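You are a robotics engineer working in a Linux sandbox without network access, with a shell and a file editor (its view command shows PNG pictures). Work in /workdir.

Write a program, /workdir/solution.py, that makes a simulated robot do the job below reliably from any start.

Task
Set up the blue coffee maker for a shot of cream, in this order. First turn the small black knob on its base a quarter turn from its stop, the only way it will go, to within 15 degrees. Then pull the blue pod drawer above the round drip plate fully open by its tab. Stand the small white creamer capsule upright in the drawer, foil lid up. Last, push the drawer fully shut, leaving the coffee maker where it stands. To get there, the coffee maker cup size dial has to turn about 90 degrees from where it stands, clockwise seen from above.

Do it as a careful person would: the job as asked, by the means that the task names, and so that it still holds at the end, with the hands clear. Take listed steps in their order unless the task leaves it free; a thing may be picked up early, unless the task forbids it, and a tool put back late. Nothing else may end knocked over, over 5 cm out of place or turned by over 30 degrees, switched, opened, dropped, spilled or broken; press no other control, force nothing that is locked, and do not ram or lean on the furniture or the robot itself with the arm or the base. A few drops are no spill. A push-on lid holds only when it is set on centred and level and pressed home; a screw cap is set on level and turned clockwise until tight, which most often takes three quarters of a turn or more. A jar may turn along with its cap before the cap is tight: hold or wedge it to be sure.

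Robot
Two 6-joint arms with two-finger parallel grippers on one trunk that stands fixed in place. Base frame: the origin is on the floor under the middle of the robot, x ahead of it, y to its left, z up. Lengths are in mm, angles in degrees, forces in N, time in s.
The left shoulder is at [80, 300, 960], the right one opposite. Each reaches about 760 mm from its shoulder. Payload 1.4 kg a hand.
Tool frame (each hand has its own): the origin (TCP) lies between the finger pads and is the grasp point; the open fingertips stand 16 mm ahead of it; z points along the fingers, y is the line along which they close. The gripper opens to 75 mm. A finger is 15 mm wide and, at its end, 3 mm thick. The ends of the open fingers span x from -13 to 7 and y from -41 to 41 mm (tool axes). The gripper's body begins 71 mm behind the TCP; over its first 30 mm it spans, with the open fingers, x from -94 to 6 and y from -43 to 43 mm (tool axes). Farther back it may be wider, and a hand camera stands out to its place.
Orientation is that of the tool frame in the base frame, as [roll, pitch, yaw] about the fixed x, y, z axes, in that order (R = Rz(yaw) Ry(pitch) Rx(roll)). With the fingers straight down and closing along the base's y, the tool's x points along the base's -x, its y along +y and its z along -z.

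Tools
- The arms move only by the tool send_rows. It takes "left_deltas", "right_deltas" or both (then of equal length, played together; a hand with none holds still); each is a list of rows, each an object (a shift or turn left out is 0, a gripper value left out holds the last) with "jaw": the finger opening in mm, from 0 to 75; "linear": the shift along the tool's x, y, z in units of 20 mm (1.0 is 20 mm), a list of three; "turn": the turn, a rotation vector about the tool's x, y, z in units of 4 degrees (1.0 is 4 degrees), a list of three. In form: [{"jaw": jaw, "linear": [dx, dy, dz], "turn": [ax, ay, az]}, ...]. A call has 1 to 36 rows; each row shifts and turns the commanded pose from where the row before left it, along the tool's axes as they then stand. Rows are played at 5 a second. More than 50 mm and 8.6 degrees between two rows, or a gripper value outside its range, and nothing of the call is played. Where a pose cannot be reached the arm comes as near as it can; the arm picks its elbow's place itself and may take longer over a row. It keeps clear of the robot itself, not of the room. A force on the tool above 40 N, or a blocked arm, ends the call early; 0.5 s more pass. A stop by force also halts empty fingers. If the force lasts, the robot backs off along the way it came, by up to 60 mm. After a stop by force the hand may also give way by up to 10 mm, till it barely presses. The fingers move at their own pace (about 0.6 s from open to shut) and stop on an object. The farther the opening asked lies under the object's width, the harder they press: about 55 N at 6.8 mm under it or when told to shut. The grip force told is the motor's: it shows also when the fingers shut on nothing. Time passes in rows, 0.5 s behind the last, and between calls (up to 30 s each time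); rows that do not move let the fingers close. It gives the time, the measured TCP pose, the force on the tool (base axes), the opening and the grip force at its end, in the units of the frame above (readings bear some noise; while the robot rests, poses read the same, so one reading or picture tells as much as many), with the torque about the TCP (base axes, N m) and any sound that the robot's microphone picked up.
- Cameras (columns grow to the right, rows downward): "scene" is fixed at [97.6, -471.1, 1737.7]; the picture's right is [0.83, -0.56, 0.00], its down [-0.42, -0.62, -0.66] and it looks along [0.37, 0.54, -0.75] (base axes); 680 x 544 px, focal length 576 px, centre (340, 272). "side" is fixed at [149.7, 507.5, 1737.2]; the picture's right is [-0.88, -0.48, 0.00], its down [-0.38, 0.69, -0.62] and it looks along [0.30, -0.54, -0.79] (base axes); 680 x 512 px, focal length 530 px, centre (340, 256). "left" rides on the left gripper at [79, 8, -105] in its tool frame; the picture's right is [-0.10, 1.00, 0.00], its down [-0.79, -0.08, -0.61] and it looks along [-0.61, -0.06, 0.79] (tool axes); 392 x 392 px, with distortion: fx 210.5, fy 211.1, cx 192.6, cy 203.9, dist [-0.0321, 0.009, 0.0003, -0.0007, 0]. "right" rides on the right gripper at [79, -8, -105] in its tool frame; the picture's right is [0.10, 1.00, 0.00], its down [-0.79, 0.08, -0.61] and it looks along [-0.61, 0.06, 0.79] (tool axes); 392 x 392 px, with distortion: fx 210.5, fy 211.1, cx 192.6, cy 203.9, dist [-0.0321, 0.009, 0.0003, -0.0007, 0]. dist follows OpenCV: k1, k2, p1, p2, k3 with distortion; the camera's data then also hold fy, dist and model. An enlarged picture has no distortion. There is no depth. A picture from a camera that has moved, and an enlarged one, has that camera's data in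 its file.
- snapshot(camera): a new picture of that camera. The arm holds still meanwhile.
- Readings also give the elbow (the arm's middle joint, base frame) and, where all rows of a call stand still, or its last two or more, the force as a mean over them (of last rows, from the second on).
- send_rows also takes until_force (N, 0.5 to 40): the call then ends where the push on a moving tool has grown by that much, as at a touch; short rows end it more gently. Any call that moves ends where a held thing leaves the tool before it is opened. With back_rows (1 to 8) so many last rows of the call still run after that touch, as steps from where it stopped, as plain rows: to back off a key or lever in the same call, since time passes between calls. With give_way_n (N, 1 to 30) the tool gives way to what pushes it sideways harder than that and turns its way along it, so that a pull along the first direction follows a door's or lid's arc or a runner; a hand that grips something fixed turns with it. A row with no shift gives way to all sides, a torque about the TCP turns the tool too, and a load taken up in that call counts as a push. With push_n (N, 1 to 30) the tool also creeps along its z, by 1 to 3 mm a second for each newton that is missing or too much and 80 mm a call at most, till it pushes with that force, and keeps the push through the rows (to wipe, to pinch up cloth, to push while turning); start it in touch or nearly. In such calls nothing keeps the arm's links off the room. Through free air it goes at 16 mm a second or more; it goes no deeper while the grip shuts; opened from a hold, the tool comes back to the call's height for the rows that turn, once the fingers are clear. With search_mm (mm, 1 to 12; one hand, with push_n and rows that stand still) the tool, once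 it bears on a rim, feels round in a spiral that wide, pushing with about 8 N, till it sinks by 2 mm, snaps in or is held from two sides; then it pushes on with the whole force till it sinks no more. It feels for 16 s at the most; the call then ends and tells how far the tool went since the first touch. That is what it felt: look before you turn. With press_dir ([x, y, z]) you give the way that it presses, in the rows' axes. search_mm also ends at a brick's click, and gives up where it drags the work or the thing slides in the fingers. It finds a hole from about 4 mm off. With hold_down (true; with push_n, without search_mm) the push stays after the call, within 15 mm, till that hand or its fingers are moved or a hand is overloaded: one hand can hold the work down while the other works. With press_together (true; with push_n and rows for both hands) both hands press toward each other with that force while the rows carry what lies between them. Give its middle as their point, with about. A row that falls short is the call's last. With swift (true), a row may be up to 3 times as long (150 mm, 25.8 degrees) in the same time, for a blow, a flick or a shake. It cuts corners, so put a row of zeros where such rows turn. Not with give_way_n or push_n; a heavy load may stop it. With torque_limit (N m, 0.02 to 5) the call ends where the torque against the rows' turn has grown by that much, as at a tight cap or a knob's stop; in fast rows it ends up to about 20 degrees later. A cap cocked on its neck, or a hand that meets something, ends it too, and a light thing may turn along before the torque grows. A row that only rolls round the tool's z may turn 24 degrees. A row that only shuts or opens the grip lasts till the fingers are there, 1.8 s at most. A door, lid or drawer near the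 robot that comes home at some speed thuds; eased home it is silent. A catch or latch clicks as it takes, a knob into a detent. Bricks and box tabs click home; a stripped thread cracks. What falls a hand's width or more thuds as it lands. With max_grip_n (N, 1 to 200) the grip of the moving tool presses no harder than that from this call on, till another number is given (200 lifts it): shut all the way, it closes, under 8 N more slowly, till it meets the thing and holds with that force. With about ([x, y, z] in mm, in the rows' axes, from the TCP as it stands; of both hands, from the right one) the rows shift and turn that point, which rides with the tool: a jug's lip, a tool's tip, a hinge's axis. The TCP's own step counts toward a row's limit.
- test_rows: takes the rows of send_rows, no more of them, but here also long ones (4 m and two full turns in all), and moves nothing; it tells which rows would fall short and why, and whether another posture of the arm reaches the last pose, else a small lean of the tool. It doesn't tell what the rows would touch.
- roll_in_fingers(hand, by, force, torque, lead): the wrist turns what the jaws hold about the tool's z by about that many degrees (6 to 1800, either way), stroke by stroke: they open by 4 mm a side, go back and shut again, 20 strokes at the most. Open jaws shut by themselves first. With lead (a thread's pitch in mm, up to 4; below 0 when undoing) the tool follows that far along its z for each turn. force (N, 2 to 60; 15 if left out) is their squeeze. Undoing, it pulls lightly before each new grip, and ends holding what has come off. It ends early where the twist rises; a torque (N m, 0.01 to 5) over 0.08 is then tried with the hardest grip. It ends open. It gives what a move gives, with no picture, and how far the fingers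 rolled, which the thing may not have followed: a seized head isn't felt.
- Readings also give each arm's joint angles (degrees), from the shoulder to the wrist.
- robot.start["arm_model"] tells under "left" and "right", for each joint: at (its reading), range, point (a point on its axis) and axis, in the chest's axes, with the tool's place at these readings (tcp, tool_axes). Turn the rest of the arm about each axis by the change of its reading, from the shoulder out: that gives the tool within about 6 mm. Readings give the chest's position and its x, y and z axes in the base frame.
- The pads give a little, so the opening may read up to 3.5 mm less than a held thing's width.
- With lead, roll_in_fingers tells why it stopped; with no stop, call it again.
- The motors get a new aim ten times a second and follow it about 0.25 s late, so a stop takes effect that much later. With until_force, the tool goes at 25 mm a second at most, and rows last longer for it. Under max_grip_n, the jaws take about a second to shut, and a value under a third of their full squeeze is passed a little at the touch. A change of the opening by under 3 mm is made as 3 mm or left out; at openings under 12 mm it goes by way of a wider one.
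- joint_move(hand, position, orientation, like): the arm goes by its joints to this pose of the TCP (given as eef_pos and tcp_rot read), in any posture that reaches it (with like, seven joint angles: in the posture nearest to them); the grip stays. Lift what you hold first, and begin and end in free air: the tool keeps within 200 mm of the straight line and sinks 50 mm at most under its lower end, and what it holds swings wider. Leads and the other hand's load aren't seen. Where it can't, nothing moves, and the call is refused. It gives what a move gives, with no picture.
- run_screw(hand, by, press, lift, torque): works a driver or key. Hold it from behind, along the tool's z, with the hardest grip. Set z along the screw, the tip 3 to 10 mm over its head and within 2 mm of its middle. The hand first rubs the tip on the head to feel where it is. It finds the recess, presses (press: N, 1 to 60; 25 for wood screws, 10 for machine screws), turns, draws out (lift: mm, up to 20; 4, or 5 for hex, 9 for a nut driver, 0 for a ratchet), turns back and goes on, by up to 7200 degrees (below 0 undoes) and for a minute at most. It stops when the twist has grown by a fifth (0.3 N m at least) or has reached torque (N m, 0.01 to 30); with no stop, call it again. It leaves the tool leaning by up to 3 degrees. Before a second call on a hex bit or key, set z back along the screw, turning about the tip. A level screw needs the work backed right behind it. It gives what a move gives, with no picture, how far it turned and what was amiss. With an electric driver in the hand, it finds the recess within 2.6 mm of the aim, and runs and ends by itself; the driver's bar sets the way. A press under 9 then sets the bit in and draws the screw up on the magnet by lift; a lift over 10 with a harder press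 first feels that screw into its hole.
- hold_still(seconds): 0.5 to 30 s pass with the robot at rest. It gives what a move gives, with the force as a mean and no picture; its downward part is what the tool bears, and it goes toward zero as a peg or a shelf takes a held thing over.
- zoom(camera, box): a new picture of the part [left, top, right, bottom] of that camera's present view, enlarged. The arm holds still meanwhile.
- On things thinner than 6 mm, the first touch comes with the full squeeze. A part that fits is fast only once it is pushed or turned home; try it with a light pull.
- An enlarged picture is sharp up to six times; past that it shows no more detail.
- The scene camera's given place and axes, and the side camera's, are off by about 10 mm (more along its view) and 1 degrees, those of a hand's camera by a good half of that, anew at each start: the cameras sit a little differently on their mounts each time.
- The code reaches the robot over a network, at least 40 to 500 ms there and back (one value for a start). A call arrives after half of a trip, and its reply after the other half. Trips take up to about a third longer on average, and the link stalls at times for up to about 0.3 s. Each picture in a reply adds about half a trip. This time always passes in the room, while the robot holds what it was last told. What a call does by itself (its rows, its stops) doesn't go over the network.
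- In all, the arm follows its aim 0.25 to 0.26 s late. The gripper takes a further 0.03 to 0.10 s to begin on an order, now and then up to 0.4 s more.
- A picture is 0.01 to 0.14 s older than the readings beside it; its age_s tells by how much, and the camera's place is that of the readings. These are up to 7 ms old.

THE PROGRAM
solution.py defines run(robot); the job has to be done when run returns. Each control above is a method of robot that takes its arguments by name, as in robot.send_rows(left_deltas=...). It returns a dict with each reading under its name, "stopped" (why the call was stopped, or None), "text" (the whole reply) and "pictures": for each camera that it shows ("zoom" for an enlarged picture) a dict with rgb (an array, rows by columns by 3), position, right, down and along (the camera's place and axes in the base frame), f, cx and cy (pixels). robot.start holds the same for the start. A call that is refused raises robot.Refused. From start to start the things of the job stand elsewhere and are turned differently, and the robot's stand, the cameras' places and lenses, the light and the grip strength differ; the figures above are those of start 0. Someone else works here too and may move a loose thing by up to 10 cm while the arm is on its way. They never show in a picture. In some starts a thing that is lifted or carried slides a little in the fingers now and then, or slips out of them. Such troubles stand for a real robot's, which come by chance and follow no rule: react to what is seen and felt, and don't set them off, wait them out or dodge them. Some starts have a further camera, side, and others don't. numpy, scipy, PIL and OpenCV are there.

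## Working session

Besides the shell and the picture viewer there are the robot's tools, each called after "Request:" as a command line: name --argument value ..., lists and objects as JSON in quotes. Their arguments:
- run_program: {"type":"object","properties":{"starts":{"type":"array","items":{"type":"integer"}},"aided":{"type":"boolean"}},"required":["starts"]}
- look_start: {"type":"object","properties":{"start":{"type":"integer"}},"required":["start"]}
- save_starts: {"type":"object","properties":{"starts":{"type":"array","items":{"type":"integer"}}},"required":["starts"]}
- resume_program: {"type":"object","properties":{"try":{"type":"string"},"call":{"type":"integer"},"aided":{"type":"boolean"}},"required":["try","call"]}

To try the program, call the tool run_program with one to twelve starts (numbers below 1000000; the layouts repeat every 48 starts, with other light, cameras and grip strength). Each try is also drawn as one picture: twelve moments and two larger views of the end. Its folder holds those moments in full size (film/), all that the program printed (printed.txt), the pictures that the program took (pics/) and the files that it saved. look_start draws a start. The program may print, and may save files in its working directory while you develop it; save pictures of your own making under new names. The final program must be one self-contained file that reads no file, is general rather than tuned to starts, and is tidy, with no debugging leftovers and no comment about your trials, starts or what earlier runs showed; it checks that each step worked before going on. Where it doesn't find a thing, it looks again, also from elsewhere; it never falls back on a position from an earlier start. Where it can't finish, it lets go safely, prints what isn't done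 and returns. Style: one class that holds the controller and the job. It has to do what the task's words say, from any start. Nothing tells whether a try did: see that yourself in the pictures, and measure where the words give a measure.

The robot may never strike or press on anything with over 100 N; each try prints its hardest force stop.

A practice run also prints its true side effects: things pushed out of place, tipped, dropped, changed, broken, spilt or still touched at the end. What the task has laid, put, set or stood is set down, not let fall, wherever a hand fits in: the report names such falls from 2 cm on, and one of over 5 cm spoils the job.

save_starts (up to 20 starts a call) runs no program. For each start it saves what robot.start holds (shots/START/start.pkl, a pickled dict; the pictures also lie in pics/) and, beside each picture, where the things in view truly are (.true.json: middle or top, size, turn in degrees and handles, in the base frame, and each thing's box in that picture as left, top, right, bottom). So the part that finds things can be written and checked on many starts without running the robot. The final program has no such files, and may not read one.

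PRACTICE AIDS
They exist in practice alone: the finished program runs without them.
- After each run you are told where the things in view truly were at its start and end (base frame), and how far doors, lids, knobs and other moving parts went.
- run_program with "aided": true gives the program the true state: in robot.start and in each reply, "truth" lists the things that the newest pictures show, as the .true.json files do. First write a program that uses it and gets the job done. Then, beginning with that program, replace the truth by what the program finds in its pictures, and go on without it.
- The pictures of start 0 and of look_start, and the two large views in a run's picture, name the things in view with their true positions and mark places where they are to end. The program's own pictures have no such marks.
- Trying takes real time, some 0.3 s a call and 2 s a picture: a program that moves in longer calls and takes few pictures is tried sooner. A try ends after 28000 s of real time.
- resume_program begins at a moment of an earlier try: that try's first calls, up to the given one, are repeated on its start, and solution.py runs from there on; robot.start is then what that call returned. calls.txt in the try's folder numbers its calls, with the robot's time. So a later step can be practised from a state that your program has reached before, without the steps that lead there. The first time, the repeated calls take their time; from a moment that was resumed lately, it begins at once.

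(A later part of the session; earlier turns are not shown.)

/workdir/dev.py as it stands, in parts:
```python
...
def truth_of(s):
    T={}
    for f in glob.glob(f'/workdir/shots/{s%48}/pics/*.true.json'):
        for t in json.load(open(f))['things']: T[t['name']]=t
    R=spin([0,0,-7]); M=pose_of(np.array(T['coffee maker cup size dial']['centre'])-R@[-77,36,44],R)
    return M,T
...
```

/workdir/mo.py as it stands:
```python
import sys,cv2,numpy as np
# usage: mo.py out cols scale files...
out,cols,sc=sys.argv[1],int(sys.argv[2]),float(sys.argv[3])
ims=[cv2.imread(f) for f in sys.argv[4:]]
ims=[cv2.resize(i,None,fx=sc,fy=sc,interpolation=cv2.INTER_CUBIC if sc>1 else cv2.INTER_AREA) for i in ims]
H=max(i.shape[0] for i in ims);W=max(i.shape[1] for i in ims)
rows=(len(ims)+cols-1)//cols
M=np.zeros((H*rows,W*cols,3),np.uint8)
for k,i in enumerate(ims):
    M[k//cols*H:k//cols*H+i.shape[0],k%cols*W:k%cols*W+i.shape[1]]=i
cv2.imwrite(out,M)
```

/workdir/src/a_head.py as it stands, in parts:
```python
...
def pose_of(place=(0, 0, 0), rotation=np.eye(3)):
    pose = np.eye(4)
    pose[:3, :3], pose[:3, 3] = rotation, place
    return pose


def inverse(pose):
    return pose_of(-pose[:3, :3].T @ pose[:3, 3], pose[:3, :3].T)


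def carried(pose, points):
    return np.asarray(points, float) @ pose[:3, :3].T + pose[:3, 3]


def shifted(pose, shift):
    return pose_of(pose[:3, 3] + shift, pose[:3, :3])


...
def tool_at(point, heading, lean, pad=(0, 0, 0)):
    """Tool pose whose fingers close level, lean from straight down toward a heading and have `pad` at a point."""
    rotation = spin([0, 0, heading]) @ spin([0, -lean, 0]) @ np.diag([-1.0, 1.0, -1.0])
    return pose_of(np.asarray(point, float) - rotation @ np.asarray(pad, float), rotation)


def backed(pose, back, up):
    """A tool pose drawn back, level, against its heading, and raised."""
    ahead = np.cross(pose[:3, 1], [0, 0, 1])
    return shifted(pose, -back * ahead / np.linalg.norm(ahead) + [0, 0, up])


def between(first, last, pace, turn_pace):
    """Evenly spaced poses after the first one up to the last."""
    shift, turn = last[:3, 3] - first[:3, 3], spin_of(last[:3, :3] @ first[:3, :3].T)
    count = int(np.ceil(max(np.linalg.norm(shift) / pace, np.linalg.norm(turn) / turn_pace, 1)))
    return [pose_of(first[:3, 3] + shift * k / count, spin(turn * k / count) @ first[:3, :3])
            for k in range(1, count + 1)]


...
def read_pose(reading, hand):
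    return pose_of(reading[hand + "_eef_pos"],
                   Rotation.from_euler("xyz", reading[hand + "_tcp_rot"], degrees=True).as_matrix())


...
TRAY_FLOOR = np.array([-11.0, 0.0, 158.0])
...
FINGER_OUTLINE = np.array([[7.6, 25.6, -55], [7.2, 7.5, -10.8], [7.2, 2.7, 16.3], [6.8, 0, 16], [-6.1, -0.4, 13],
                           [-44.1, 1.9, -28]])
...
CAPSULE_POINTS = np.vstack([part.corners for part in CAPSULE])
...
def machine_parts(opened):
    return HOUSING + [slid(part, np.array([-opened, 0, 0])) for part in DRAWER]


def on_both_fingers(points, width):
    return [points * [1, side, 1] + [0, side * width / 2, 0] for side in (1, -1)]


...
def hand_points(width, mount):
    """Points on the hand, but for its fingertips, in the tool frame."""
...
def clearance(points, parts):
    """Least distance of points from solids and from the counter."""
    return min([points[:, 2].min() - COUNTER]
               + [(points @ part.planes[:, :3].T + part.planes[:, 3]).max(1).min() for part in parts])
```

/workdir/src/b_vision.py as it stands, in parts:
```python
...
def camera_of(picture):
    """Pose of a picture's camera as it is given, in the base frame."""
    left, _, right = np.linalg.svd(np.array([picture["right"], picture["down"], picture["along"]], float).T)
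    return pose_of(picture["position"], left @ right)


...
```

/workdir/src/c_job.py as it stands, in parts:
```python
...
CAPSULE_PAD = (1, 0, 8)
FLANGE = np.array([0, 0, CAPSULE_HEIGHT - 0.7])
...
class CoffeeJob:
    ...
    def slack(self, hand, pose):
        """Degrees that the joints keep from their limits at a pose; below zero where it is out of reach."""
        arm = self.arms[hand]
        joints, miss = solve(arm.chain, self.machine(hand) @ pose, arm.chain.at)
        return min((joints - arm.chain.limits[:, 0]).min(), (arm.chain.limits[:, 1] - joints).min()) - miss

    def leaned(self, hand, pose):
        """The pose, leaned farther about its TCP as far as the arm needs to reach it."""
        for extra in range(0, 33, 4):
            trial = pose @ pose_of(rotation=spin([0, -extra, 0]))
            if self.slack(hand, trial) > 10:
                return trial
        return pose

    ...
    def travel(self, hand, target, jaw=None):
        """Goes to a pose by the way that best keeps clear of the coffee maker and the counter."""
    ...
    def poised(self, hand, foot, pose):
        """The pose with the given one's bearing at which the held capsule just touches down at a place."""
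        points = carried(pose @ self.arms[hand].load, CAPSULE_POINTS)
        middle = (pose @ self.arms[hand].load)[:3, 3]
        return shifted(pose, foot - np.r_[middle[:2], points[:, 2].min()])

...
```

Request:
run_program --starts '[0,1,26]' --aided true

```text
start 0: the program ran to its end; ended at 196 s after 127 calls; force stops 0; side effects: none; picture: runs/009_start0/film.png
truly, at the start (base frame, mm): coffee maker cup size dial middle [569.0, 49.0, 997.0], turned to 0.0 degrees (shut 0.0, open 120.0); coffee maker pod drawer middle [610.0, 8.0, 1119.0], slid to 0.0 (shut 0.0, open 95.0); plain creamer cup middle [629.0, -141.0, 962.0], turned -18.0 degrees; sideboard drawer middle [581.0, 205.0, 804.0], slid to 0.0 (shut 0.0, open 254.0); mug middle [589.0, 450.0, 1002.0], turned 0.0 degrees; silicone bar mat middle [625.0, 225.0, 951.0], turned 0.0 degrees; coffee maker brew button middle [559.0, -24.0, 989.0], slid to -0.0 (shut 0.0, open 3.0); mug middle [695.0, 332.0, 1001.0], turned -75.0 degrees; coffee maker middle [641.0, 4.0, 1088.0], turned -97.0 degrees
truly, at the end (base frame, mm): coffee maker cup size dial middle [577.0, 61.0, 997.0], turned to 89.0 degrees (shut 0.0, open 120.0); coffee maker pod drawer middle [615.0, 17.0, 1119.0], slid to 0.0 (shut 0.0, open 95.0); plain creamer cup middle [621.0, 13.0, 1124.0], turned -6.0 degrees; inside of the coffee maker pod drawer top [634.0, 13.0, 1111.0], turned -101.0 degrees; mug middle [589.0, 450.0, 1002.0], turned 0.0 degrees; silicone bar mat middle [625.0, 225.0, 951.0], turned 0.0 degrees; mug middle [695.0, 332.0, 1001.0], turned -75.0 degrees; coffee maker brew button middle [561.0, -11.0, 989.0], slid to -0.0 (shut 0.0, open 3.0); sideboard drawer middle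 [581.0, 205.0, 804.0], slid to 0.0 (shut 0.0, open 254.0); coffee maker water lid middle [637.0, 12.0, 1229.0], turned to -0.0 degrees (shut 0.0, open 100.0); quail figurine middle [683.0, 550.0, 1025.0], turned 170.0 degrees; coffee maker middle [646.0, 11.0, 1088.0], turned -101.0 degrees; lattice panel middle [803.0, 220.0, 1115.0], turned -90.0 degrees
truly, parts that move: coffee maker cup size dial turns from 0 (shut) to 120 (open) degrees: 0 at the start, 0 to 89 on the way, 89 at the end; coffee maker pod drawer slides from 0 (shut) to 95 (open) mm: 0 at the start, 0 to 93.9 on the way, 0 at the end; sideboard drawer slides from 0 (shut) to 254 (open) mm: 0 at the start, 0 to 0 on the way, 0 at the end; coffee maker brew button slides from 0 (shut) to 3 (open) mm: -0 at the start, -0 to -0 on the way, -0 at the end; coffee maker water lid turns from 0 (shut) to 100 (open) degrees: -0 at the start, -0 to -0 on the way, -0 at the end; air conditioner front grille turns from 0 (shut) to 85 (open) degrees: -0 at the start, -0 to -0 on the way, -0 at the end
 -0.4  0.1]
      look l FAILED shift [0. 0. 0.] [0. 0. 0.]
   fit#31 check_load q0.82 n99 motion [-1.   0.7  0.5 -1.6 -2.  -0. ]
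>> check_load left -> True [-113.9    0.4  215.4] h15.7 l12.9 r-5.5 [24.6 -0.1 21.6]
t156.6 move l n8 [-106.9    1.3  209.7] h-4.1 l58.7 r0.2 F [-7.1  4.8 -6.3] w 36.0 9.2 
   fit#32 look q0.34 n148 motion [ 3.5 -2.1  2.2 -0.  -0.3  0.3]
      look l FAILED shift [0. 0. 0.] [0. 0. 0.]
t157.7 move l n1 [-108.     0.5  201.3] h-3.8 l57.2 r0.4 F [-5.6  4.3 -5.1] w 36.0 9.2 
t158.5 move l n1 [-105.3   -0.2  194.4] h-3.8 l56.9 r0.7 F [ 4.5 -5.   3.8] w 36.0 9.3 
t159.4 move l n2 [-108.8    1.2  197.8] h-4.1 l58.5 r-0.5 F [ 6.4 -5.6  7.5] w 36.0 9.3 
t160.4 move l n2 [-107.5   -0.4  191.1] h-4.0 l58.2 r-0.3 F [ 4.6 -5.2  4.7] w 36.0 9.8 
t162.0 grip l n4 [-107.3    0.2  191.2] h-4.0 l58.2 r-0.3 F [ 0.7 -0.4 -0.2] w 47.9 0.1 
t164.0 move l n7 [-132.4    3.5  242.8] h-4.0 l62.2 r-0.3 F [ 5.6 -4.8  7.3] w 47.9 0.0 
t169.4 move l n16 [-293.9  241.4  136.3] h-2.4 l55.0 r-0.4 F [ 2.  -0.9  3.1] w 47.9 0.0 
   fit#33 spot_capsule q0.98 n81 motion [ 0.3  0.6  0.1  0.  -0.   0. ]
>> spot_capsule scene 33 -> [-105.4   -0.4  158.1]
>> capsule_in_drawer -> True
>> easiest left 45 -> ('[-91.    0.9 169.5] h-6.0 l90.0 r0.0', -16)
t174.1 move l n12 [-229.9   10.1  164.5] h-5.8 l89.7 r1.0 F [-0.8  2.5 -1. ] w 45.2 0.1 
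   fit#34 look q0.65 n119 motion [ 7.7 -1.7  4.5 -0.6 -0.6  0.2]
      look l  shift [-7.1  1.9 -2.2] [ 0.6  0.6 -0.2]
t175.7 move l n3 [-230.3    5.1  173. ] h-6.0 l90.5 r0.0 F [-0.9  2.8 -0.2] w 45.2 0.0 
t177.3 move l n5 [-197.1    0.8  169. ] h-5.9 l89.9 r-0.4 F [-2.5  1.5 -1.4] w 45.2 0.0 
   fit#35 look q0.56 n124 motion [ 2.7  2.9  0.3  0.  -0.   0.4]
      look l  shift [-2.7 -1.7 -0.3] [-0.   0.  -0.4]
t178.9 move l n4 [-185.2   -0.   169.2] h-6.5 l90.0 r-0.1 F [-3.5  2.7 -0.4] w 45.2 0.0 
t181.3 grip l n4 [-184.8    0.9  168.9] h-6.2 l90.0 r-0.1 F [-3.   1.3  0.4] w 25.5 21.0 
t186.0 move l n20 [-93.    7.6 176.9] h-4.2 l89.9 r-0.3 F [-10.6   6.1  -0.3] w 24.1 21.1  heard: click
t187.3 move l n1 [-88.7   8.8 179.5] h-3.8 l90.4 r-0.5 F [-10.7   7.2  -0.6] w 23.8 26.2 
t188.9 grip l n4 [-88.3   5.5 179. ] h-4.5 l90.5 r-0.4 F [-10.9   5.   -0.2] w 44.9 0.9 
t190.5 move l n5 [-128.5    5.6  168.9] h-6.1 l89.8 r-0.1 F [ 4.6 -3.9  1.6] w 44.9 0.2 
t195.7 move l n14 [-297.9  240.8  134.4] h-2.2 l55.1 r-0.1 F [ 1.5 -1.   0.5] w 44.9 0.1 
   fit#36 refit q0.74 n342 motion [ 3.3  8.7  0.9  0.1 -0.1 -4. ]
>> read_drawer -> -0.0
cpu 35

start 1: the program ran to its end; ended at 161 s after 109 calls; force stops 0; side effects: none; picture: runs/009_start1/film.png
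truly, at the start (base frame, mm): coffee maker cup size dial middle [619.0, 99.0, 997.0], turned to 0.0 degrees (shut 0.0, open 120.0); coffee maker pod drawer middle [660.0, 58.0, 1119.0], slid to 0.0 (shut 0.0, open 95.0); plain creamer cup middle [591.0, -104.0, 962.0], turned -30.0 degrees; sideboard drawer middle [631.0, 255.0, 804.0], slid to 0.0 (shut 0.0, open 254.0); silicone bar mat middle [675.0, 275.0, 951.0], turned 0.0 degrees; mug middle [639.0, 500.0, 1002.0], turned 0.0 degrees; coffee maker brew button middle [609.0, 26.0, 989.0], slid to -0.0 (shut 0.0, open 3.0); mug middle [745.0, 382.0, 1001.0], turned -75.0 degrees
truly, at the end (base frame, mm): coffee maker cup size dial middle [621.0, 104.0, 997.0], turned to 89.3 degrees (shut 0.0, open 120.0); coffee maker pod drawer middle [661.0, 61.0, 1119.0], slid to 0.0 (shut 0.0, open 95.0); plain creamer cup middle [686.0, 57.0, 1124.0], turned -4.0 degrees; silicone bar mat middle [675.0, 275.0, 951.0], turned 0.0 degrees; mug middle [639.0, 500.0, 1002.0], turned 0.0 degrees; coffee maker brew button middle [609.0, 31.0, 989.0], slid to -0.0 (shut 0.0, open 3.0); sideboard drawer middle [631.0, 255.0, 804.0], slid to 0.0 (shut 0.0, open 254.0); mug middle [745.0, 382.0, 1001.0], turned -75.0 degrees; coffee maker water lid middle [684.0, 58.0, 1229.0], turned to -0.0 degrees (shut 0.0, open 100.0); coffee maker middle [692.0, 57.0, 1088.0], turned -99.0 degrees
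truly, parts that move: coffee maker cup size dial turns from 0 (shut) to 120 (open) degrees: 0 at the start, 0 to 89.3 on the way, 89.3 at the end; coffee maker pod drawer slides from 0 (shut) to 95 (open) mm: 0 at the start, 0 to 95 on the way, 0 at the end; sideboard drawer slides from 0 (shut) to 254 (open) mm: 0 at the start, 0 to 0 on the way, 0 at the end; coffee maker brew button slides from 0 (shut) to 3 (open) mm: -0 at the start, -0 to -0 on the way, -0 at the end; coffee maker water lid turns from 0 (shut) to 100 (open) degrees: -0 at the start, -0 to -0 on the way, -0 at the end; air conditioner front grille turns from 0 (shut) to 85 (open) degrees: -0 at the start, -0 to -0 on the way, -0 at the end
move l n2 [-113.9    0.5  190.1] h-4.2 l57.3 r0.1 F [ 1.4 -1.3 -0.5] w 36.5 7.7 
t122.1 move l n3 [-113.8    0.2  183.8] h-4.3 l58.0 r-0.1 F [ 6.3 -4.2  4.3] w 36.5 7.7 
t122.9 move l n1 [-115.6    0.5  183.7] h-4.0 l58.4 r-0.0 F [ 5.9 -3.   4.3] w 36.5 7.1 
t123.7 move l n1 [-116.7    1.7  187.1] h-4.1 l58.5 r-0.2 F [-5.3  3.  -4.6] w 36.5 7.9 
t125.2 grip l n4 [-116.7    1.4  187.4] h-3.9 l58.5 r-0.4 F [ 0.   0.  -0.3] w 48.4 0.1 
t127.2 move l n7 [-137.6    5.2  234.3] h-3.6 l62.4 r-0.6 F [ 8.4 -4.4  8.3] w 48.4 0.0 
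t132.1 move l n14 [-333.8  192.2  142.1] h-2.6 l55.5 r-0.1 F [ 1.2 -0.3  0.9] w 48.4 0.1 
   fit#26 spot_capsule q0.95 n84 motion [-0.4 -0.3  0.   0.  -0.   0. ]
>> spot_capsule scene 33 -> [-99.9  -2.8 158. ]
>> capsule_in_drawer -> True
>> easiest left 45 -> ('[-91.    0.9 169.5] h-6.0 l90.0 r0.0', -16)
t136.5 move l n11 [-234.6    5.7  168. ] h-6.3 l89.9 r0.1 F [-2.8  3.8 -0.7] w 45.5 0.0 
   fit#27 look q0.63 n125 motion [ 0.6 -3.   4.7 -0.1 -0.3 -0.2]
      look l  shift [-0.3  2.2 -3.5] [0.1 0.3 0.2]
t137.9 move l n2 [-231.2    6.8  165.2] h-6.0 l89.7 r0.1 F [-2.7  1.9 -1.9] w 45.5 0.1 
t139.5 move l n5 [-200.2   -0.5  170.9] h-5.9 l90.2 r0.1 F [-3.8  1.8 -1.5] w 45.5 0.0 
   fit#28 look q0.61 n126 motion [-0.6  2.  -1.   0.  -0.   0.1]
      look l  shift [ 0.6 -1.8  1. ] [-0.   0.  -0.1]
t141.2 move l n4 [-185.2    1.4  167.3] h-6.0 l89.7 r0.2 F [-3.6  1.8 -1.2] w 45.5 0.1 
t142.0 move l n1 [-185.1   -0.1  170.7] h-6.0 l90.1 r0.1 F [-1.   1.6  0.9] w 45.5 0.1 
t142.7 move l n1 [-184.9    1.   171. ] h-6.1 l90.2 r0.0 F [0.4 0.7 0.3] w 45.5 0.0 
t143.5 move l n1 [-184.8    1.   170.9] h-6.0 l90.1 r-0.2 F [-0.6 -0.1  0.8] w 45.5 0.1 
t145.9 grip l n4 [-184.8    1.2  170.9] h-5.8 l90.1 r-0.2 F [-0.6  0.6  0.2] w 25.2 26.5 
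t150.6 move l n20 [-90.5   2.4 169.7] h-5.2 l90.1 r-0.2 F [-5.2  1.1  0.5] w 24.9 24.8  heard: click
t151.3 move l n1 [-89.8   2.6 169.3] h-5.1 l89.8 r-0.0 F [-8.7  4.  -0.2] w 24.9 24.3 
t152.1 move l n1 [-89.    2.9 169.6] h-5.1 l89.4 r0.2 F [-11.3   4.3   1.8] w 24.6 24.2 
t152.9 move l n1 [-88.2   3.2 169.7] h-4.8 l89.5 r0.2 F [-11.    4.7  -0.5] w 24.6 23.3 
t154.5 grip l n4 [-87.8  -0.2 170.5] h-5.5 l89.5 r-0.1 F [-8.4  3.1 -2.7] w 44.7 0.0 
t156.3 move l n6 [-129.5    2.5  166.7] h-6.0 l89.4 r-0.0 F [ 4.2 -2.1  1.5] w 44.7 0.1 
t161.2 move l n14 [-333.8  192.9  135.6] h-2.9 l55.6 r-0.6 F [-0.9  0.2 -4.4] w 44.7 0.0 
   fit#29 refit q0.70 n351 motion [ 1.7  3.  -0.3  0.   0.  -1.3]
>> read_drawer -> 0.2
cpu 28

start 26: the program crashed; ended at 203 s after 106 calls; force stops 0; side effects: creamer tipped; creamer on the floor; creamer was dropped, not set down; picture: runs/009_start26/film.png
truly, at the start (base frame, mm): coffee maker cup size dial middle [669.0, 99.0, 997.0], turned to 0.0 degrees (shut 0.0, open 120.0); coffee maker pod drawer middle [710.0, 58.0, 1119.0], slid to 0.0 (shut 0.0, open 95.0); plain creamer cup middle [598.0, -27.0, 962.0], turned -8.0 degrees; sideboard drawer middle [681.0, 255.0, 804.0], slid to 0.0 (shut 0.0, open 254.0); silicone bar mat middle [725.0, 275.0, 951.0], turned 0.0 degrees; mug middle [689.0, 500.0, 1002.0], turned 0.0 degrees; coffee maker brew button middle [659.0, 26.0, 989.0], slid to -0.0 (shut 0.0, open 3.0); mug middle [795.0, 382.0, 1001.0], turned -75.0 degrees
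truly, at the end (base frame, mm): coffee maker cup size dial middle [668.0, 99.0, 997.0], turned to 89.0 degrees (shut 0.0, open 120.0); coffee maker pod drawer middle [710.0, 58.0, 1119.0], slid to 0.0 (shut 0.0, open 95.0); silicone bar mat middle [725.0, 275.0, 951.0], turned 0.0 degrees; mug middle [689.0, 500.0, 1002.0], turned 0.0 degrees; coffee maker brew button middle [659.0, 26.0, 989.0], slid to -0.0 (shut 0.0, open 3.0); sideboard drawer middle [681.0, 255.0, 804.0], slid to 0.0 (shut 0.0, open 254.0); mug middle [795.0, 382.0, 1001.0], turned -75.0 degrees; coffee maker water lid middle [732.0, 55.0, 1229.0], turned to -0.0 degrees (shut 0.0, open 100.0)
truly, parts that move: coffee maker cup size dial turns from 0 (shut) to 120 (open) degrees: 0 at the start, 0 to 89 on the way, 89 at the end; coffee maker pod drawer slides from 0 (shut) to 95 (open) mm: 0 at the start, 0 to 95 on the way, 0 at the end; sideboard drawer slides from 0 (shut) to 254 (open) mm: 0 at the start, 0 to 0 on the way, 0 at the end; coffee maker brew button slides from 0 (shut) to 3 (open) mm: -0 at the start, -0 to -0 on the way, -0 at the end; coffee maker water lid turns from 0 (shut) to 100 (open) degrees: -0 at the start, -0 to -0 on the way, -0 at the end; air conditioner front grille turns from 0 (shut) to 85 (open) degrees: -0 at the start, -0 to -0 on the way, -0 at the end
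t168.1 move l n3 [-119.     2.6  219.5] h-4.2 l69.3 r-0.3 F [-1.   0.3  2.5] w 36.0 10.2 
t169.8 move l n3 [-117.5    2.5  218.3] h-3.9 l69.7 r-0.6 F [-2.6  1.   4. ] w 36.0 10.0 
t172.3 move l n7 [-119.     1.   216.5] h-4.1 l71.3 r-1.1 F [ 2.9 -1.6  9.7] w 36.0 10.8 
t174.4 move l n5 [-139.8    4.1  133.9] h-4.6 l55.9 r2.4 F [-10.2   6.1  -6.5] w 35.5 7.1  heard: click
t177.7 move l n11 [-129.2    2.9  162.4] h-4.2 l60.9 r1.2 F [ 6.3 -3.9  5.6] w 35.3 5.4 
t179.8 grip l n4 [-121.9    0.4  173.1] h-4.2 l63.9 r0.6 F [-2.2  0.6 -2.5] w 47.3 0.1  heard: thud, thud, thud
t182.3 move l n7 [-143.4    6.9  228.2] h-3.6 l69.4 r0.2 F [10.7 -5.   6.6] w 47.3 0.1 
t188.0 move l n15 [-391.2  183.9  143.7] h-2.5 l56.3 r-0.1 F [ 1.9 -1.5  1.3] w 47.3 0.0 
   fit#22 spot_capsule q0.12 n90 motion [ 1.6  0.4  0.   0.  -0.   0. ]
>> spot_capsule scene 33 -> None
   fit#23 spot_capsule q0.28 n67 motion [ 2.5 -3.3  0.   0.  -0.  -0. ]
   fit#24 spot_capsule q0.31 n68 motion [ 0.9 -2.3  0.  -0.   0.   0. ]
   fit#25 spot_capsule q0.36 n69 motion [-0.2 -1.6  0.  -0.  -0.  -0. ]
   fit#26 spot_capsule q0.23 n68 motion [15.7 -2.9  0.1 -0.  -0.  -0. ]
>> spot_capsule side 33 -> None
>> capsule_in_drawer -> False
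   fit#27 spot_capsule q0.25 n78 motion [-2.9 -5.7 -0.1 -0.  -0.   0. ]
   fit#28 spot_capsule q0.13 n102 motion [ 3.1 -0.6  0.   0.   0.   0. ]
   fit#29 spot_capsule q0.10 n101 motion [ 1.9 -2.3 -0.  -0.   0.   0. ]
   fit#30 spot_capsule q0.19 n118 motion [-1.4 -2.6 -0.  -0.   0.   0. ]
>> spot_capsule scene 300 -> None
   fit#31 spot_capsule q0.24 n61 motion [-1.5  3.8 -0.   0.  -0.  -0. ]
   fit#32 spot_capsule q0.22 n68 motion [ 2.1  3.9 -0.   0.   0.   0. ]
   fit#33 spot_capsule q0.25 n62 motion [-8.3 -7.1 -0.1 -0.   0.   0. ]
   fit#34 spot_capsule q0.23 n60 motion [-3.6 -0.3 -0.   0.  -0.  -0. ]
>> spot_capsule side 300 -> None
cpu 25

Traceback (most recent call last):
  File "solution.py", line 1151, in run
    try: job.run()
         ~~~~~~~^^
  File "solution.py", line 1093, in run
    self.load_capsule()
    ~~~~~~~~~~~~~~~~~^^
  File "solution.py", line 1076, in load_capsule
    foot = self.find_capsule()
  File "solution.py", line 888, in find_capsule
    raise RuntimeError("the capsule was not found")
RuntimeError: the capsule was not found
```

```bash
cd /workdir && cut -c1-150 runs/009_start26/printed.txt | grep -A32 ">> pick left -> True" ; cut -c1-150 runs/009_start0/printed.txt | grep -A8 ">> pick left -> True"; cut -c1-150 runs/009_start1/printed.txt | grep -A14 ">> pick left -> True"; python3 mo.py pics/m.png 4 1 runs/009_start0/fit0{29,30,31,32}.jpg runs/009_start26/fit0{18,19,20,21}.jpg
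```

```text
>> pick left -> True
>> easiest left 46 -> ('[-110.3    0.5  185.3] h-4.0 l67.0 r0.0', 4)
t161.1 move l n19 [-135.4   -0.2  242.2] h-4.0 l71.1 r-0.3 F [-10.2   3.7  -7.3] w 36.0 10.0 
   fit#19 look q0.14 n135 motion [ 0.4  5.5 -1.1  0.4  0.   0.7]
      look l FAILED shift [0. 0. 0.] [0. 0. 0.]
   fit#20 check_load q0.83 n104 motion [ 0.1 -0.1 -3.2  0.4  0.5 -0.7]
>> check_load left -> True [-115.2   -2.4  213.1] h23.7 l22.3 r-11.4 [20.9 -0.6 28.7]
t165.3 move l n7 [-122.3    2.9  220.4] h-3.8 l69.1 r-0.1 F [ 1.8 -1.4  4.6] w 36.0 10.0 
   fit#21 look q0.26 n116 motion [ 1.2  5.8 -1.   0.3 -0.1  0.7]
      look l FAILED shift [0. 0. 0.] [0. 0. 0.]
t168.1 move l n3 [-119.     2.6  219.5] h-4.2 l69.3 r-0.3 F [-1.   0.3  2.5] w 36.0 10.2 
t169.8 move l n3 [-117.5    2.5  218.3] h-3.9 l69.7 r-0.6 F [-2.6  1.   4. ] w 36.0 10.0 
t172.3 move l n7 [-119.     1.   216.5] h-4.1 l71.3 r-1.1 F [ 2.9 -1.6  9.7] w 36.0 10.8 
t174.4 move l n5 [-139.8    4.1  133.9] h-4.6 l55.9 r2.4 F [-10.2   6.1  -6.5] w 35.5 7.1  heard: click
t177.7 move l n11 [-129.2    2.9  162.4] h-4.2 l60.9 r1.2 F [ 6.3 -3.9  5.6] w 35.3 5.4 
t179.8 grip l n4 [-121.9    0.4  173.1] h-4.2 l63.9 r0.6 F [-2.2  0.6 -2.5] w 47.3 0.1  heard: thud, thud, thud
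t182.3 move l n7 [-143.4    6.9  228.2] h-3.6 l69.4 r0.2 F [10.7 -5.   6.6] w 47.3 0.1 
t188.0 move l n15 [-391.2  183.9  143.7] h-2.5 l56.3 r-0.1 F [ 1.9 -1.5  1.3] w 47.3 0.0 
   fit#22 spot_capsule q0.12 n90 motion [ 1.6  0.4  0.   0.  -0.   0. ]
>> spot_capsule scene 33 -> None
   fit#23 spot_capsule q0.28 n67 motion [ 2.5 -3.3  0.   0.  -0.  -0. ]
   fit#24 spot_capsule q0.31 n68 motion [ 0.9 -2.3  0.  -0.   0.   0. ]
   fit#25 spot_capsule q0.36 n69 motion [-0.2 -1.6  0.  -0.  -0.  -0. ]
   fit#26 spot_capsule q0.23 n68 motion [15.7 -2.9  0.1 -0.  -0.  -0. ]
>> spot_capsule side 33 -> None
>> capsule_in_drawer -> False
   fit#27 spot_capsule q0.25 n78 motion [-2.9 -5.7 -0.1 -0.  -0.   0. ]
   fit#28 spot_capsule q0.13 n102 motion [ 3.1 -0.6  0.   0.   0.   0. ]
   fit#29 spot_capsule q0.10 n101 motion [ 1.9 -2.3 -0.  -0.   0.   0. ]
   fit#30 spot_capsule q0.19 n118 motion [-1.4 -2.6 -0.  -0.   0.   0. ]
>> spot_capsule scene 300 -> None
   fit#31 spot_capsule q0.24 n61 motion [-1.5  3.8 -0.   0.  -0.  -0. ]
   fit#32 spot_capsule q0.22 n68 motion [ 2.1  3.9 -0.   0.   0.   0. ]
>> pick left -> True
>> easiest left 46 -> ('[-109.     0.4  186.4] h-4.0 l58.0 r0.0', 13)
t153.8 move l n21 [-123.7    1.5  246.6] h-4.4 l66.3 r-0.5 F [-8.4  5.4 -9.7] w 36.0 9.4 
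   fit#30 look q0.30 n139 motion [ 2.7 -2.2  2.9 -0.3 -0.4  0.1]
      look l FAILED shift [0. 0. 0.] [0. 0. 0.]
   fit#31 check_load q0.82 n99 motion [-1.   0.7  0.5 -1.6 -2.  -0. ]
>> check_load left -> True [-113.9    0.4  215.4] h15.7 l12.9 r-5.5 [24.6 -0.1 21.6]
t156.6 move l n8 [-106.9    1.3  209.7] h-4.1 l58.7 r0.2 F [-7.1  4.8 -6.3] w 36.0 9.2 
   fit#32 look q0.34 n148 motion [ 3.5 -2.1  2.2 -0.  -0.3  0.3]
>> pick left -> True
>> easiest left 46 -> ('[-110.2    0.4  186.4] h-4.0 l58.0 r0.0', 13)
t116.2 move l n21 [-130.4    0.7  228.5] h-3.9 l61.5 r0.2 F [-9.   5.  -9.3] w 36.5 7.2 
   fit#23 look q0.79 n156 motion [-1.4  2.6 -0.7 -0.   0.1  0.2]
      look l  shift [ 1.2 -2.4  0.6] [ 0.  -0.1 -0.2]
   fit#24 check_load q0.89 n94 motion [ 0.3  0.1 -0.  -0.9  0.1  0.3]
>> check_load left -> True [-116.8   -2.8  207.7] h25.1 l12.1 r-6.5 [12.9 -0.3 21.1]
t118.8 move l n7 [-114.3    1.1  202.6] h-4.0 l58.6 r-0.1 F [-8.2  3.9 -6. ] w 36.5 8.0 
   fit#25 look q0.78 n147 motion [ 0.1 -1.   1.3 -0.1 -0.1 -0.2]
      look l  shift [-0.1  0.6 -1.2] [0.1 0.1 0.2]
t120.0 move l n1 [-114.     0.5  186.7] h-3.8 l56.7 r0.5 F [ 6.3 -3.8  4.5] w 36.5 7.8 
t120.9 move l n2 [-113.9    0.5  190.1] h-4.2 l57.3 r0.1 F [ 1.4 -1.3 -0.5] w 36.5 7.7 
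t122.1 move l n3 [-113.8    0.2  183.8] h-4.3 l58.0 r-0.1 F [ 6.3 -4.2  4.3] w 36.5 7.7 
t122.9 move l n1 [-115.6    0.5  183.7] h-4.0 l58.4 r-0.0 F [ 5.9 -3.   4.3] w 36.5 7.1 
t123.7 move l n1 [-116.7    1.7  187.1] h-4.1 l58.5 r-0.2 F [-5.3  3.  -4.6] w 36.5 7.9 
```

View /workdir/pics/m.png

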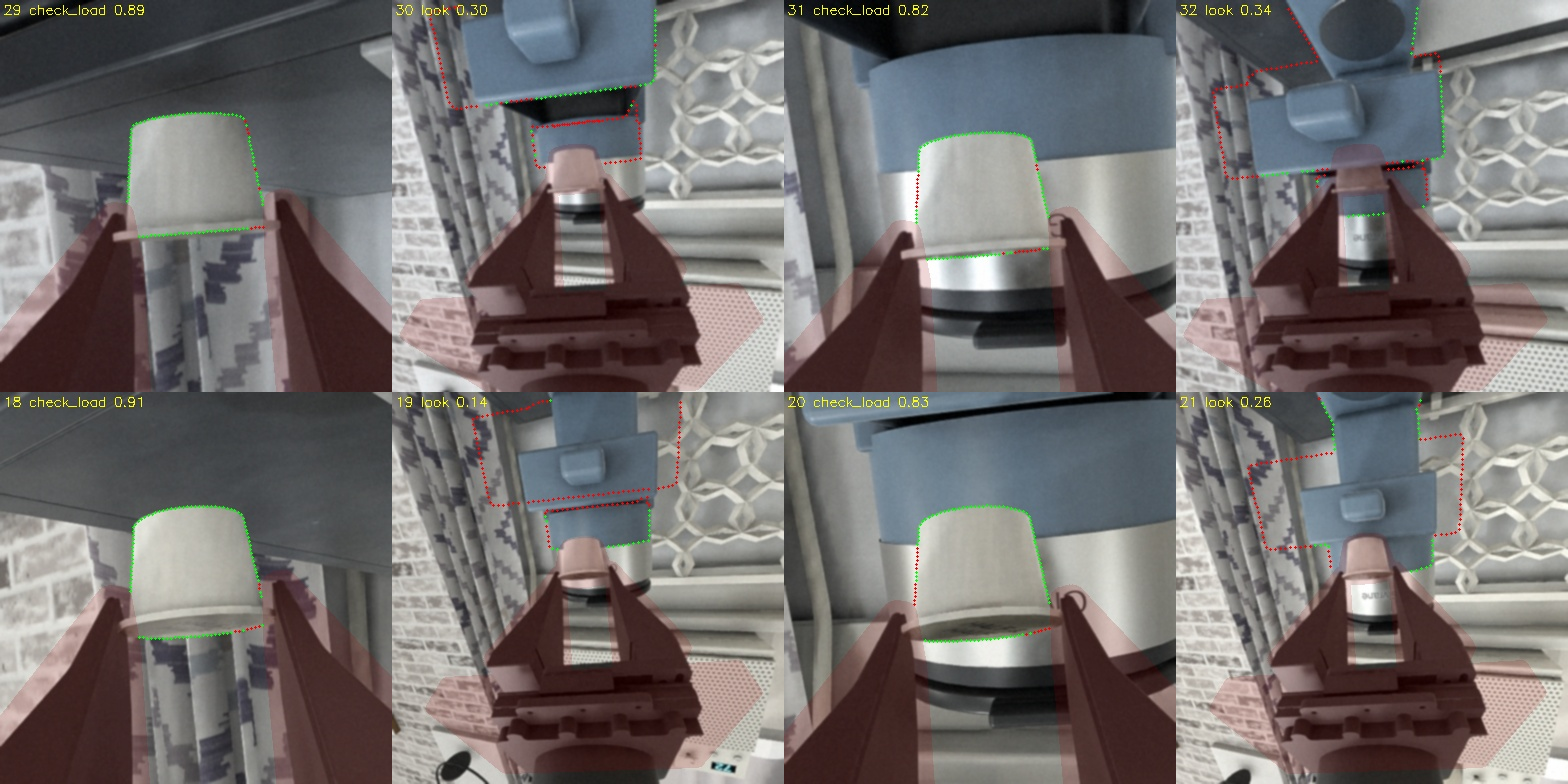

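```bash
cd /workdir && cat > sim.py <<'EOF'
# offline stand-in for the planner
exec(open('/workdir/dev.py').read()+open('/workdir/src/c_job.py').read())
def hl(T): return '%s h%.0f l%.0f' % (T[:3, 3], np.degrees(np.arctan2(T[1, 1], T[0, 1])) - 90, np.degrees(np.arccos(-T[2, 2])))
class Sim(CoffeeJob):
    def __init__(s,n,M=None):
        st=pickle.load(open(f'shots/{n}/start.pkl','rb')); super().__init__(SimpleNamespace(start=st))
        M=truth_of(n)[0] if M is None else M; s.at={}; s.w=37
        for h,a in s.arms.items():
            a.mount=a.given=inverse(read_pose(st,h))@camera_of(st['pictures'][h]); a.state=np.r_[M[:3,3],-7,np.zeros(6)]
    def tool(s,h): return s.at[h]
    def width(s,h): return s.w
    def move(s,h,*T,**k):
        for t in T:
            P=between(s.at[h],t,8,3); pts=np.vstack([hand_points(s.w,s.arms[h].given),*on_both_fingers(FINGER_OUTLINE,s.w)]+([] if s.arms[h].load is None else [carried(s.arms[h].load,CAPSULE_POINTS)]))
            c=[clearance(carried(p,pts),machine_parts(s.opened)) for p in P]
            print('   to',hl(t),'clear %.0f'%min(c),'at',hl(P[np.argmin(c)]),'slack %.0f'%s.slack(h,t)); s.at[h]=t
        return True
EOF
cat > t16.py <<'EOF'
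exec(open('sim.py').read())
for n,foot,lean,l2 in((26,[-132,-98,-3],50,67),(0,[-143,-105,-3],55,58)):
    j=Sim(n); j.opened=95; g=tool_at(foot+FLANGE,-20,lean,CAPSULE_PAD); j.arms['left'].load=inverse(g)@pose_of(foot); j.at['left']=shifted(g,[0,0,12])
    floor=TRAY_FLOOR-[93,0,0]; pose=tool_at(floor+FLANGE,-4,l2,CAPSULE_PAD); print(n)
    j.travel('left',j.leaned('left',backed(j.poised('left',floor,pose),15,50)))
EOF
python3 t16.py; cat > t17.py <<'EOF'
exec(open('dev.py').read())
M=[m for m in pickle.load(open(sys.argv[1]+'/mov.pkl','rb')) if m['hand']=='left']
np.set_printoptions(precision=2,suppress=True,linewidth=200,formatter={'float':lambda x:'%6.2f'%x})
for a,b in zip(M,M[1:]):
    if b['g']>3 and b['g']>12: continue
    tau=b['J'][:3].T@b['F'][:3]/1000*57.3+b['J'][3:].T@b['F'][3:]
    print('%5.1f %2d'%(b['t'],b['n']),'dq',np.clip(b['q']-a['q'],-9.99,9.99),'e',b['cmd']-b['q'],'tau',tau)
EOF
python3 t17.py runs/009_start1 | head -60
```

```text
26
   to [-193.5  -75.6   38.2] h-20 l50 clear -3 at [-172.4  -83.3   38.2] h-20 l50 slack 50
   to [-262.4   11.1  288.1] h-4 l71 clear 1 at [-195.5  -73.1   45.3] h-20 l51 slack 39
   to [-132.7    2.   238.1] h-4 l71 clear 23 at [-132.7    2.   238.1] h-4 l71 slack 11
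0
   to [-205.   -82.4   37.7] h-20 l55 clear 2 at [-162.7  -97.8   37.7] h-20 l55 slack 71
   to [-256.1   10.6  287. ] h-4 l66 clear 17 at [-211.   -71.5   67. ] h-18 l56 slack 32
   to [-126.4    1.6  237. ] h-4 l66 clear 23 at [-126.4    1.6  237. ] h-4 l66 slack 24
 11.9  9 dq [  9.99   9.99  -9.99  -9.58  -9.99  -5.83] e [  0.18   0.82  -1.12   0.09  -0.66  -0.27] tau [  0.06   0.40   1.23   0.92  -0.05   0.10]
 15.3  6 dq [  9.99   9.01  -6.58  -4.27   9.99   9.99] e [  0.13   0.48  -0.29   0.18   0.30   0.24] tau [ -0.15   0.20   0.97   0.73   0.07  -0.02]
 18.9  7 dq [ -8.18   9.09   9.99  -9.99  -9.99  -6.27] e [ -0.12   1.12   0.07  -0.69  -0.55  -0.42] tau [  0.80  -1.30  -1.17  -0.49  -0.23   0.06]
 20.2  2 dq [ -0.48   0.92   0.73  -1.54  -1.03  -0.82] e [ -0.20   0.72   0.11  -0.29  -0.53  -0.37] tau [  0.35  -0.84  -0.88  -0.38  -0.06   0.10]
 21.8  5 dq [  0.41   7.84  -5.66  -1.30   1.52   0.54] e [  0.21   0.58  -0.59  -0.32   0.59   0.38] tau [ -0.07   0.08   1.51   1.01   0.02  -0.00]
 23.5  4 dq [  0.55   2.28  -3.15  -0.22   1.38   0.89] e [  0.34   0.68  -0.41  -0.45   0.57   0.28] tau [ -0.34   0.33   1.21   0.76   0.07  -0.12]
 24.3  1 dq [  0.25   0.03   0.01  -0.24   0.23   0.09] e [  0.24   0.74  -0.18  -0.39   0.34   0.12] tau [  0.41  -0.63  -0.79  -0.38  -0.15  -0.02]
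 25.1  1 dq [ -0.08   0.11  -0.01   0.09  -0.17  -0.06] e [  0.23   0.68   0.06  -0.43   0.27   0.02] tau [ -0.12  -0.48   0.34   0.30   0.04  -0.02]
 25.8  1 dq [  0.00  -0.00   0.00  -0.00   0.00   0.00] e [  0.22   0.62   0.30  -0.47   0.21  -0.08] tau [ -0.22  -1.11  -0.61  -0.20   0.07  -0.06]
 32.8  4 dq [ -0.07  -0.04   0.06  -0.07  -0.50   0.01] e [  0.08   1.38  -1.10   0.77  -0.49  -0.51] tau [  0.00  -0.73   0.18   0.29  -0.16   0.07]
 34.8  7 dq [  7.72  -4.07   8.45  -9.99   9.99   9.99] e [  0.19  -0.32   0.79   0.57   0.42   0.32] tau [  0.05  -0.34  -1.59  -0.97  -0.04  -0.08]
 35.7  2 dq [  0.97  -0.97   1.12   0.12   3.68   1.70] e [  0.04  -0.45   0.63   0.83   0.09   0.31] tau [ -0.36  -0.72  -2.05  -1.23   0.07  -0.09]
 36.9  1 dq [ -0.13  -0.35   0.05   0.80  -0.12  -0.02] e [ -0.01  -0.72   0.91   0.15  -0.33   0.23] tau [ -0.20   0.08  -1.14  -0.81   0.08  -0.08]
 37.7  1 dq [ -0.04  -0.39   0.67  -0.48  -0.45   0.06] e [ -0.02  -0.61   0.53  -0.05  -0.31   0.10] tau [  0.02  -0.13  -1.31  -0.81   0.00   0.01]
 38.5  1 dq [  0.08  -0.01  -0.03   0.04   0.08  -0.01] e [ -0.10  -0.49   0.19  -0.30  -0.36  -0.03] tau [  0.54   0.65  -0.39  -0.36  -0.14   0.03]
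 39.2  1 dq [ -0.16  -0.01  -0.01  -0.67  -0.36  -0.04] e [ -0.02  -0.35  -0.14   0.13  -0.06  -0.12] tau [  0.44  -0.27  -1.52  -0.87  -0.06   0.10]
 45.9  4 dq [  0.02  -0.00  -0.15   0.06  -0.65   0.12] e [ -0.12   0.32  -0.89   0.25  -0.70  -0.29] tau [  0.05   0.67   1.43   0.87  -0.12   0.08]
 47.9  7 dq [  7.83  -4.83   9.32  -9.99   9.99   9.99] e [  0.12  -0.79   0.52  -0.58   0.00   0.36] tau [  0.34  -0.05  -1.57  -0.98  -0.11  -0.01]
 48.9  2 dq [  0.56  -0.65   1.10  -0.86   2.09   1.48] e [  0.32  -0.87   0.30  -0.24   0.54   0.34] tau [ -0.52   0.07  -2.05  -1.27   0.11  -0.09]
 50.0  1 dq [  0.28  -0.07  -0.03   0.10   0.67   0.03] e [  0.31  -1.07   0.17   0.09   0.33   0.27] tau [ -0.46   1.46   1.60   0.76   0.09  -0.04]
 50.7  1 dq [  0.09  -0.19  -0.15   0.24   0.09  -0.00] e [  0.21  -1.09   0.19   0.18   0.04   0.21] tau [ -0.27   0.98   0.09  -0.13   0.07  -0.06]
 57.6  4 dq [ -0.06  -0.12   0.05  -0.13  -1.61   0.25] e [ -0.00  -0.06  -0.87   0.27  -0.42  -0.18] tau [  0.85   0.16   0.65   0.43  -0.27   0.13]
 59.6  7 dq [  7.47  -4.43   8.64  -9.61   9.99   9.99] e [  0.31  -0.96   0.44  -0.54   0.47   0.24] tau [ -0.19  -0.84  -1.58  -0.87   0.09  -0.09]
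 61.4  6 dq [  0.15  -9.99   9.52   0.93   0.67   0.32] e [  0.25  -0.93   0.79  -0.12   0.47   0.25] tau [ -0.38   0.38  -0.54  -0.43   0.10  -0.06]
 64.3  7 dq [  9.99  -9.99  -3.83   9.99   9.99   8.21] e [  0.21  -0.46  -0.47   0.46   0.32   0.46] tau [ -0.50   0.59   0.30  -0.02   0.13  -0.03]
 67.2  6 dq [ -0.40   9.99  -9.99  -9.99   2.66  -0.74] e [ -0.05   0.89  -0.83   0.81  -0.07  -0.37] tau [  0.19   0.64   2.16   1.46   0.11   0.01]
 68.7  3 dq [ -0.06   1.61  -0.80   1.00   0.15  -0.77] e [ -0.29   0.67  -0.32   0.31  -0.27  -0.37] tau [ -0.20  -0.24  -0.27  -0.11   0.00   0.02]
 70.3  5 dq [ -1.57   7.79  -9.62   1.54  -1.19  -0.52] e [ -0.06   0.49  -0.43   0.59  -0.32  -0.27] tau [  0.18   0.75   2.08   1.44   0.11  -0.02]
 71.8  3 dq [ -0.33   2.41  -4.41   1.98  -0.32  -0.07] e [ -0.10   0.73  -0.06  -0.09  -0.55  -0.32] tau [ -0.27   1.59   2.94   1.96   0.21  -0.01]
 72.6  1 dq [ -0.07   0.24  -0.06  -0.21  -0.44  -0.21] e [ -0.08   0.70   0.38  -0.56  -0.35  -0.16] tau [  0.13  -1.26  -1.93  -1.20  -0.05   0.10]
 73.4  1 dq [ -0.07   0.07   0.23  -0.10  -0.07   0.01] e [  0.01   0.60   0.59  -0.93  -0.07  -0.02] tau [ -0.09  -0.74  -0.68  -0.30   0.06   0.00]
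 82.9  4 dq [ -0.03   0.08  -0.11   1.34  -0.30  -0.83] e [  0.31  -0.88   0.97   0.49   0.05  -0.16] tau [  0.13  -0.51  -1.59  -1.07  -0.10   0.17]
 84.7  6 dq [  2.90  -9.99   9.74   1.43   2.19   0.64] e [  0.61  -0.31   0.44   0.33   0.82   0.46] tau [ -0.01  -0.27  -1.76  -1.24  -0.14   0.09]
 88.7 11 dq [ -9.99  -9.99   9.74   9.99  -9.99  -9.99] e [  0.35  -0.36   0.22   0.16   0.11   0.03] tau [  0.17   0.02  -0.29  -0.31  -0.07   0.03]
 99.5 27 dq [  9.99   9.99  -9.99  -9.99   8.19   6.22] e [  0.36   0.65   0.17  -0.11   0.20  -0.27] tau [ -0.59  -1.28  -1.12  -0.53   0.17  -0.04]
102.8  9 dq [  0.27   9.99  -7.91  -1.56   0.26   0.04] e [  0.36   0.66  -0.57   0.55   0.43  -0.05] tau [ -0.34   1.26   2.86   2.37   0.07  -0.03]
104.1  3 dq [ -0.04   5.72  -8.56   2.55  -0.03  -0.02] e [  0.38   0.69  -0.53   0.69   0.68   0.18] tau [ -0.31   1.41   2.71   2.37   0.07  -0.01]
105.2  1 dq [  0.06   0.51  -0.48   0.37   0.31   0.19] e [  0.34   0.72  -0.43   0.38   0.62   0.22] tau [ -0.39  -1.46  -2.38  -1.98   0.07  -0.03]
108.2  4 dq [  0.19   0.21   0.29   0.11   0.48   0.00] e [  0.16   0.51  -0.72   0.27   0.13   0.22] tau [ -0.15  -1.19  -1.40  -0.97  -0.01  -0.03]
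109.5  4 dq [ -0.02   0.87  -6.01   4.64  -0.03   0.03] e [  0.18   1.28  -1.93   1.20   0.16   0.18] tau [  0.47   1.30   2.45   2.32  -0.11   0.02]
116.2 21 dq [ -9.27  -9.99  -0.19   9.99   9.99   8.08] e [  0.06   1.64  -3.00   1.40   0.03  -0.04] tau [ -0.40   2.30   3.46   3.12   0.22  -0.06]
118.8  7 dq [ -1.41   4.10  -2.24   1.03  -1.73   0.38] e [  0.07   0.71  -0.21   0.14  -0.03   0.04] tau [ -0.10   1.27   2.38   2.44   0.16  -0.11]
120.0  1 dq [  0.10   0.27   1.94  -0.31   0.01   0.14] e [ -0.02  -0.24  -0.01  -0.52  -0.30  -0.03] tau [  0.46  -0.94  -1.88  -1.92  -0.19   0.07]
120.9  2 dq [ -0.16  -0.61   0.64  -0.76  -0.57  -0.14] e [  0.04  -0.60  -0.39  -0.44  -0.01   0.04] tau [  0.30   0.65   0.17  -0.18  -0.09   0.03]
122.1  3 dq [  0.01  -2.80   6.88  -4.82  -0.02  -0.03] e [  0.09  -1.32   1.20  -1.26   0.32   0.13] tau [  0.62  -0.76  -1.90  -1.85  -0.24   0.12]
122.9  1 dq [  0.19  -1.22   2.30  -1.42   0.50   0.07] e [ -0.04  -0.77   0.39  -0.59   0.14   0.15] tau [  0.16  -0.87  -1.84  -1.65  -0.13   0.05]
123.7  1 dq [ -0.18  -0.17  -0.49   0.50  -0.36  -0.04] e [  0.00  -0.08   0.13  -0.43   0.31   0.22] tau [ -0.29   1.26   2.07   1.77   0.14  -0.10]
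125.2  4 dq [  0.06   0.11  -0.25   0.15   0.19   0.30] e [ -0.06  -0.18   0.36  -0.57   0.12  -0.08] tau [  0.07   0.20   0.16   0.10  -0.05  -0.07]
127.2  7 dq [  0.95  -3.84  -3.04   3.08   1.62  -0.19] e [  0.43  -0.88   0.80  -0.41   0.40  -0.25] tau [  0.26  -1.81  -3.13  -2.79  -0.21   0.11]
132.1 14 dq [ -9.99  -9.99   9.99  -9.99  -9.99  -9.99] e [  0.54  -0.75   0.71  -0.04   0.32  -0.12] tau [  0.05  -0.08  -0.47  -0.34  -0.02   0.03]
136.5 11 dq [  9.99   9.99   9.99  -9.99   9.99   5.67] e [  0.53   0.43  -0.03  -0.60   0.50  -0.28] tau [ -0.78  -0.43   0.78   0.39   0.42  -0.17]
137.9  2 dq [ -0.14   0.87  -0.66  -0.42  -0.04  -0.02] e [  0.69   0.44  -0.75  -0.22   0.65  -0.30] tau [ -0.17   0.18   1.14   0.50   0.23  -0.04]
139.5  5 dq [ -1.67   6.67  -6.51  -0.69  -1.57  -0.15] e [ -0.14   0.71  -0.73  -0.28  -0.25  -0.13] tau [  0.08  -0.11   1.01   0.43   0.18  -0.02]
141.2  4 dq [ -1.79   2.61  -1.86  -0.22  -1.79   0.04] e [  0.01   0.51  -0.80  -0.34  -0.12  -0.09] tau [  0.00  -0.16   0.91   0.39   0.18  -0.05]
142.0  1 dq [  0.23   0.02  -0.42  -0.02   0.22  -0.06] e [ -0.09   0.28  -0.39  -0.43  -0.24   0.02] tau [ -0.49  -0.60  -0.15  -0.02   0.24  -0.05]
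142.7  1 dq [ -0.22  -0.10   0.09  -0.08  -0.32   0.03] e [  0.03   0.16  -0.08  -0.43  -0.03   0.09] tau [ -0.41  -0.02  -0.01   0.06   0.14  -0.10]
143.5  1 dq [  0.02   0.03  -0.06   0.08   0.13   0.18] e [  0.13   0.01   0.28  -0.52   0.05  -0.03] tau [  0.18  -0.40  -0.30  -0.12  -0.05  -0.03]
154.5  4 dq [  0.12   0.19  -0.41   0.17  -0.57   0.26] e [ -0.45   0.98  -0.58  -1.28  -1.04  -0.13] tau [  0.21  -0.26   1.79   0.77   0.34  -0.02]
156.3  6 dq [  1.74  -8.35   9.99  -2.74   1.24  -0.05] e [ -0.20  -0.86   1.07  -1.17  -0.29  -0.08] tau [  0.13   0.15  -1.03  -0.42  -0.25   0.03]
161.2 14 dq [ -9.99  -9.99   8.72   9.99  -9.99  -5.96] e [  0.00  -0.53   0.06   0.09   0.10  -0.16] tau [ -0.05   1.11   1.88   0.88   0.07  -0.01]
```

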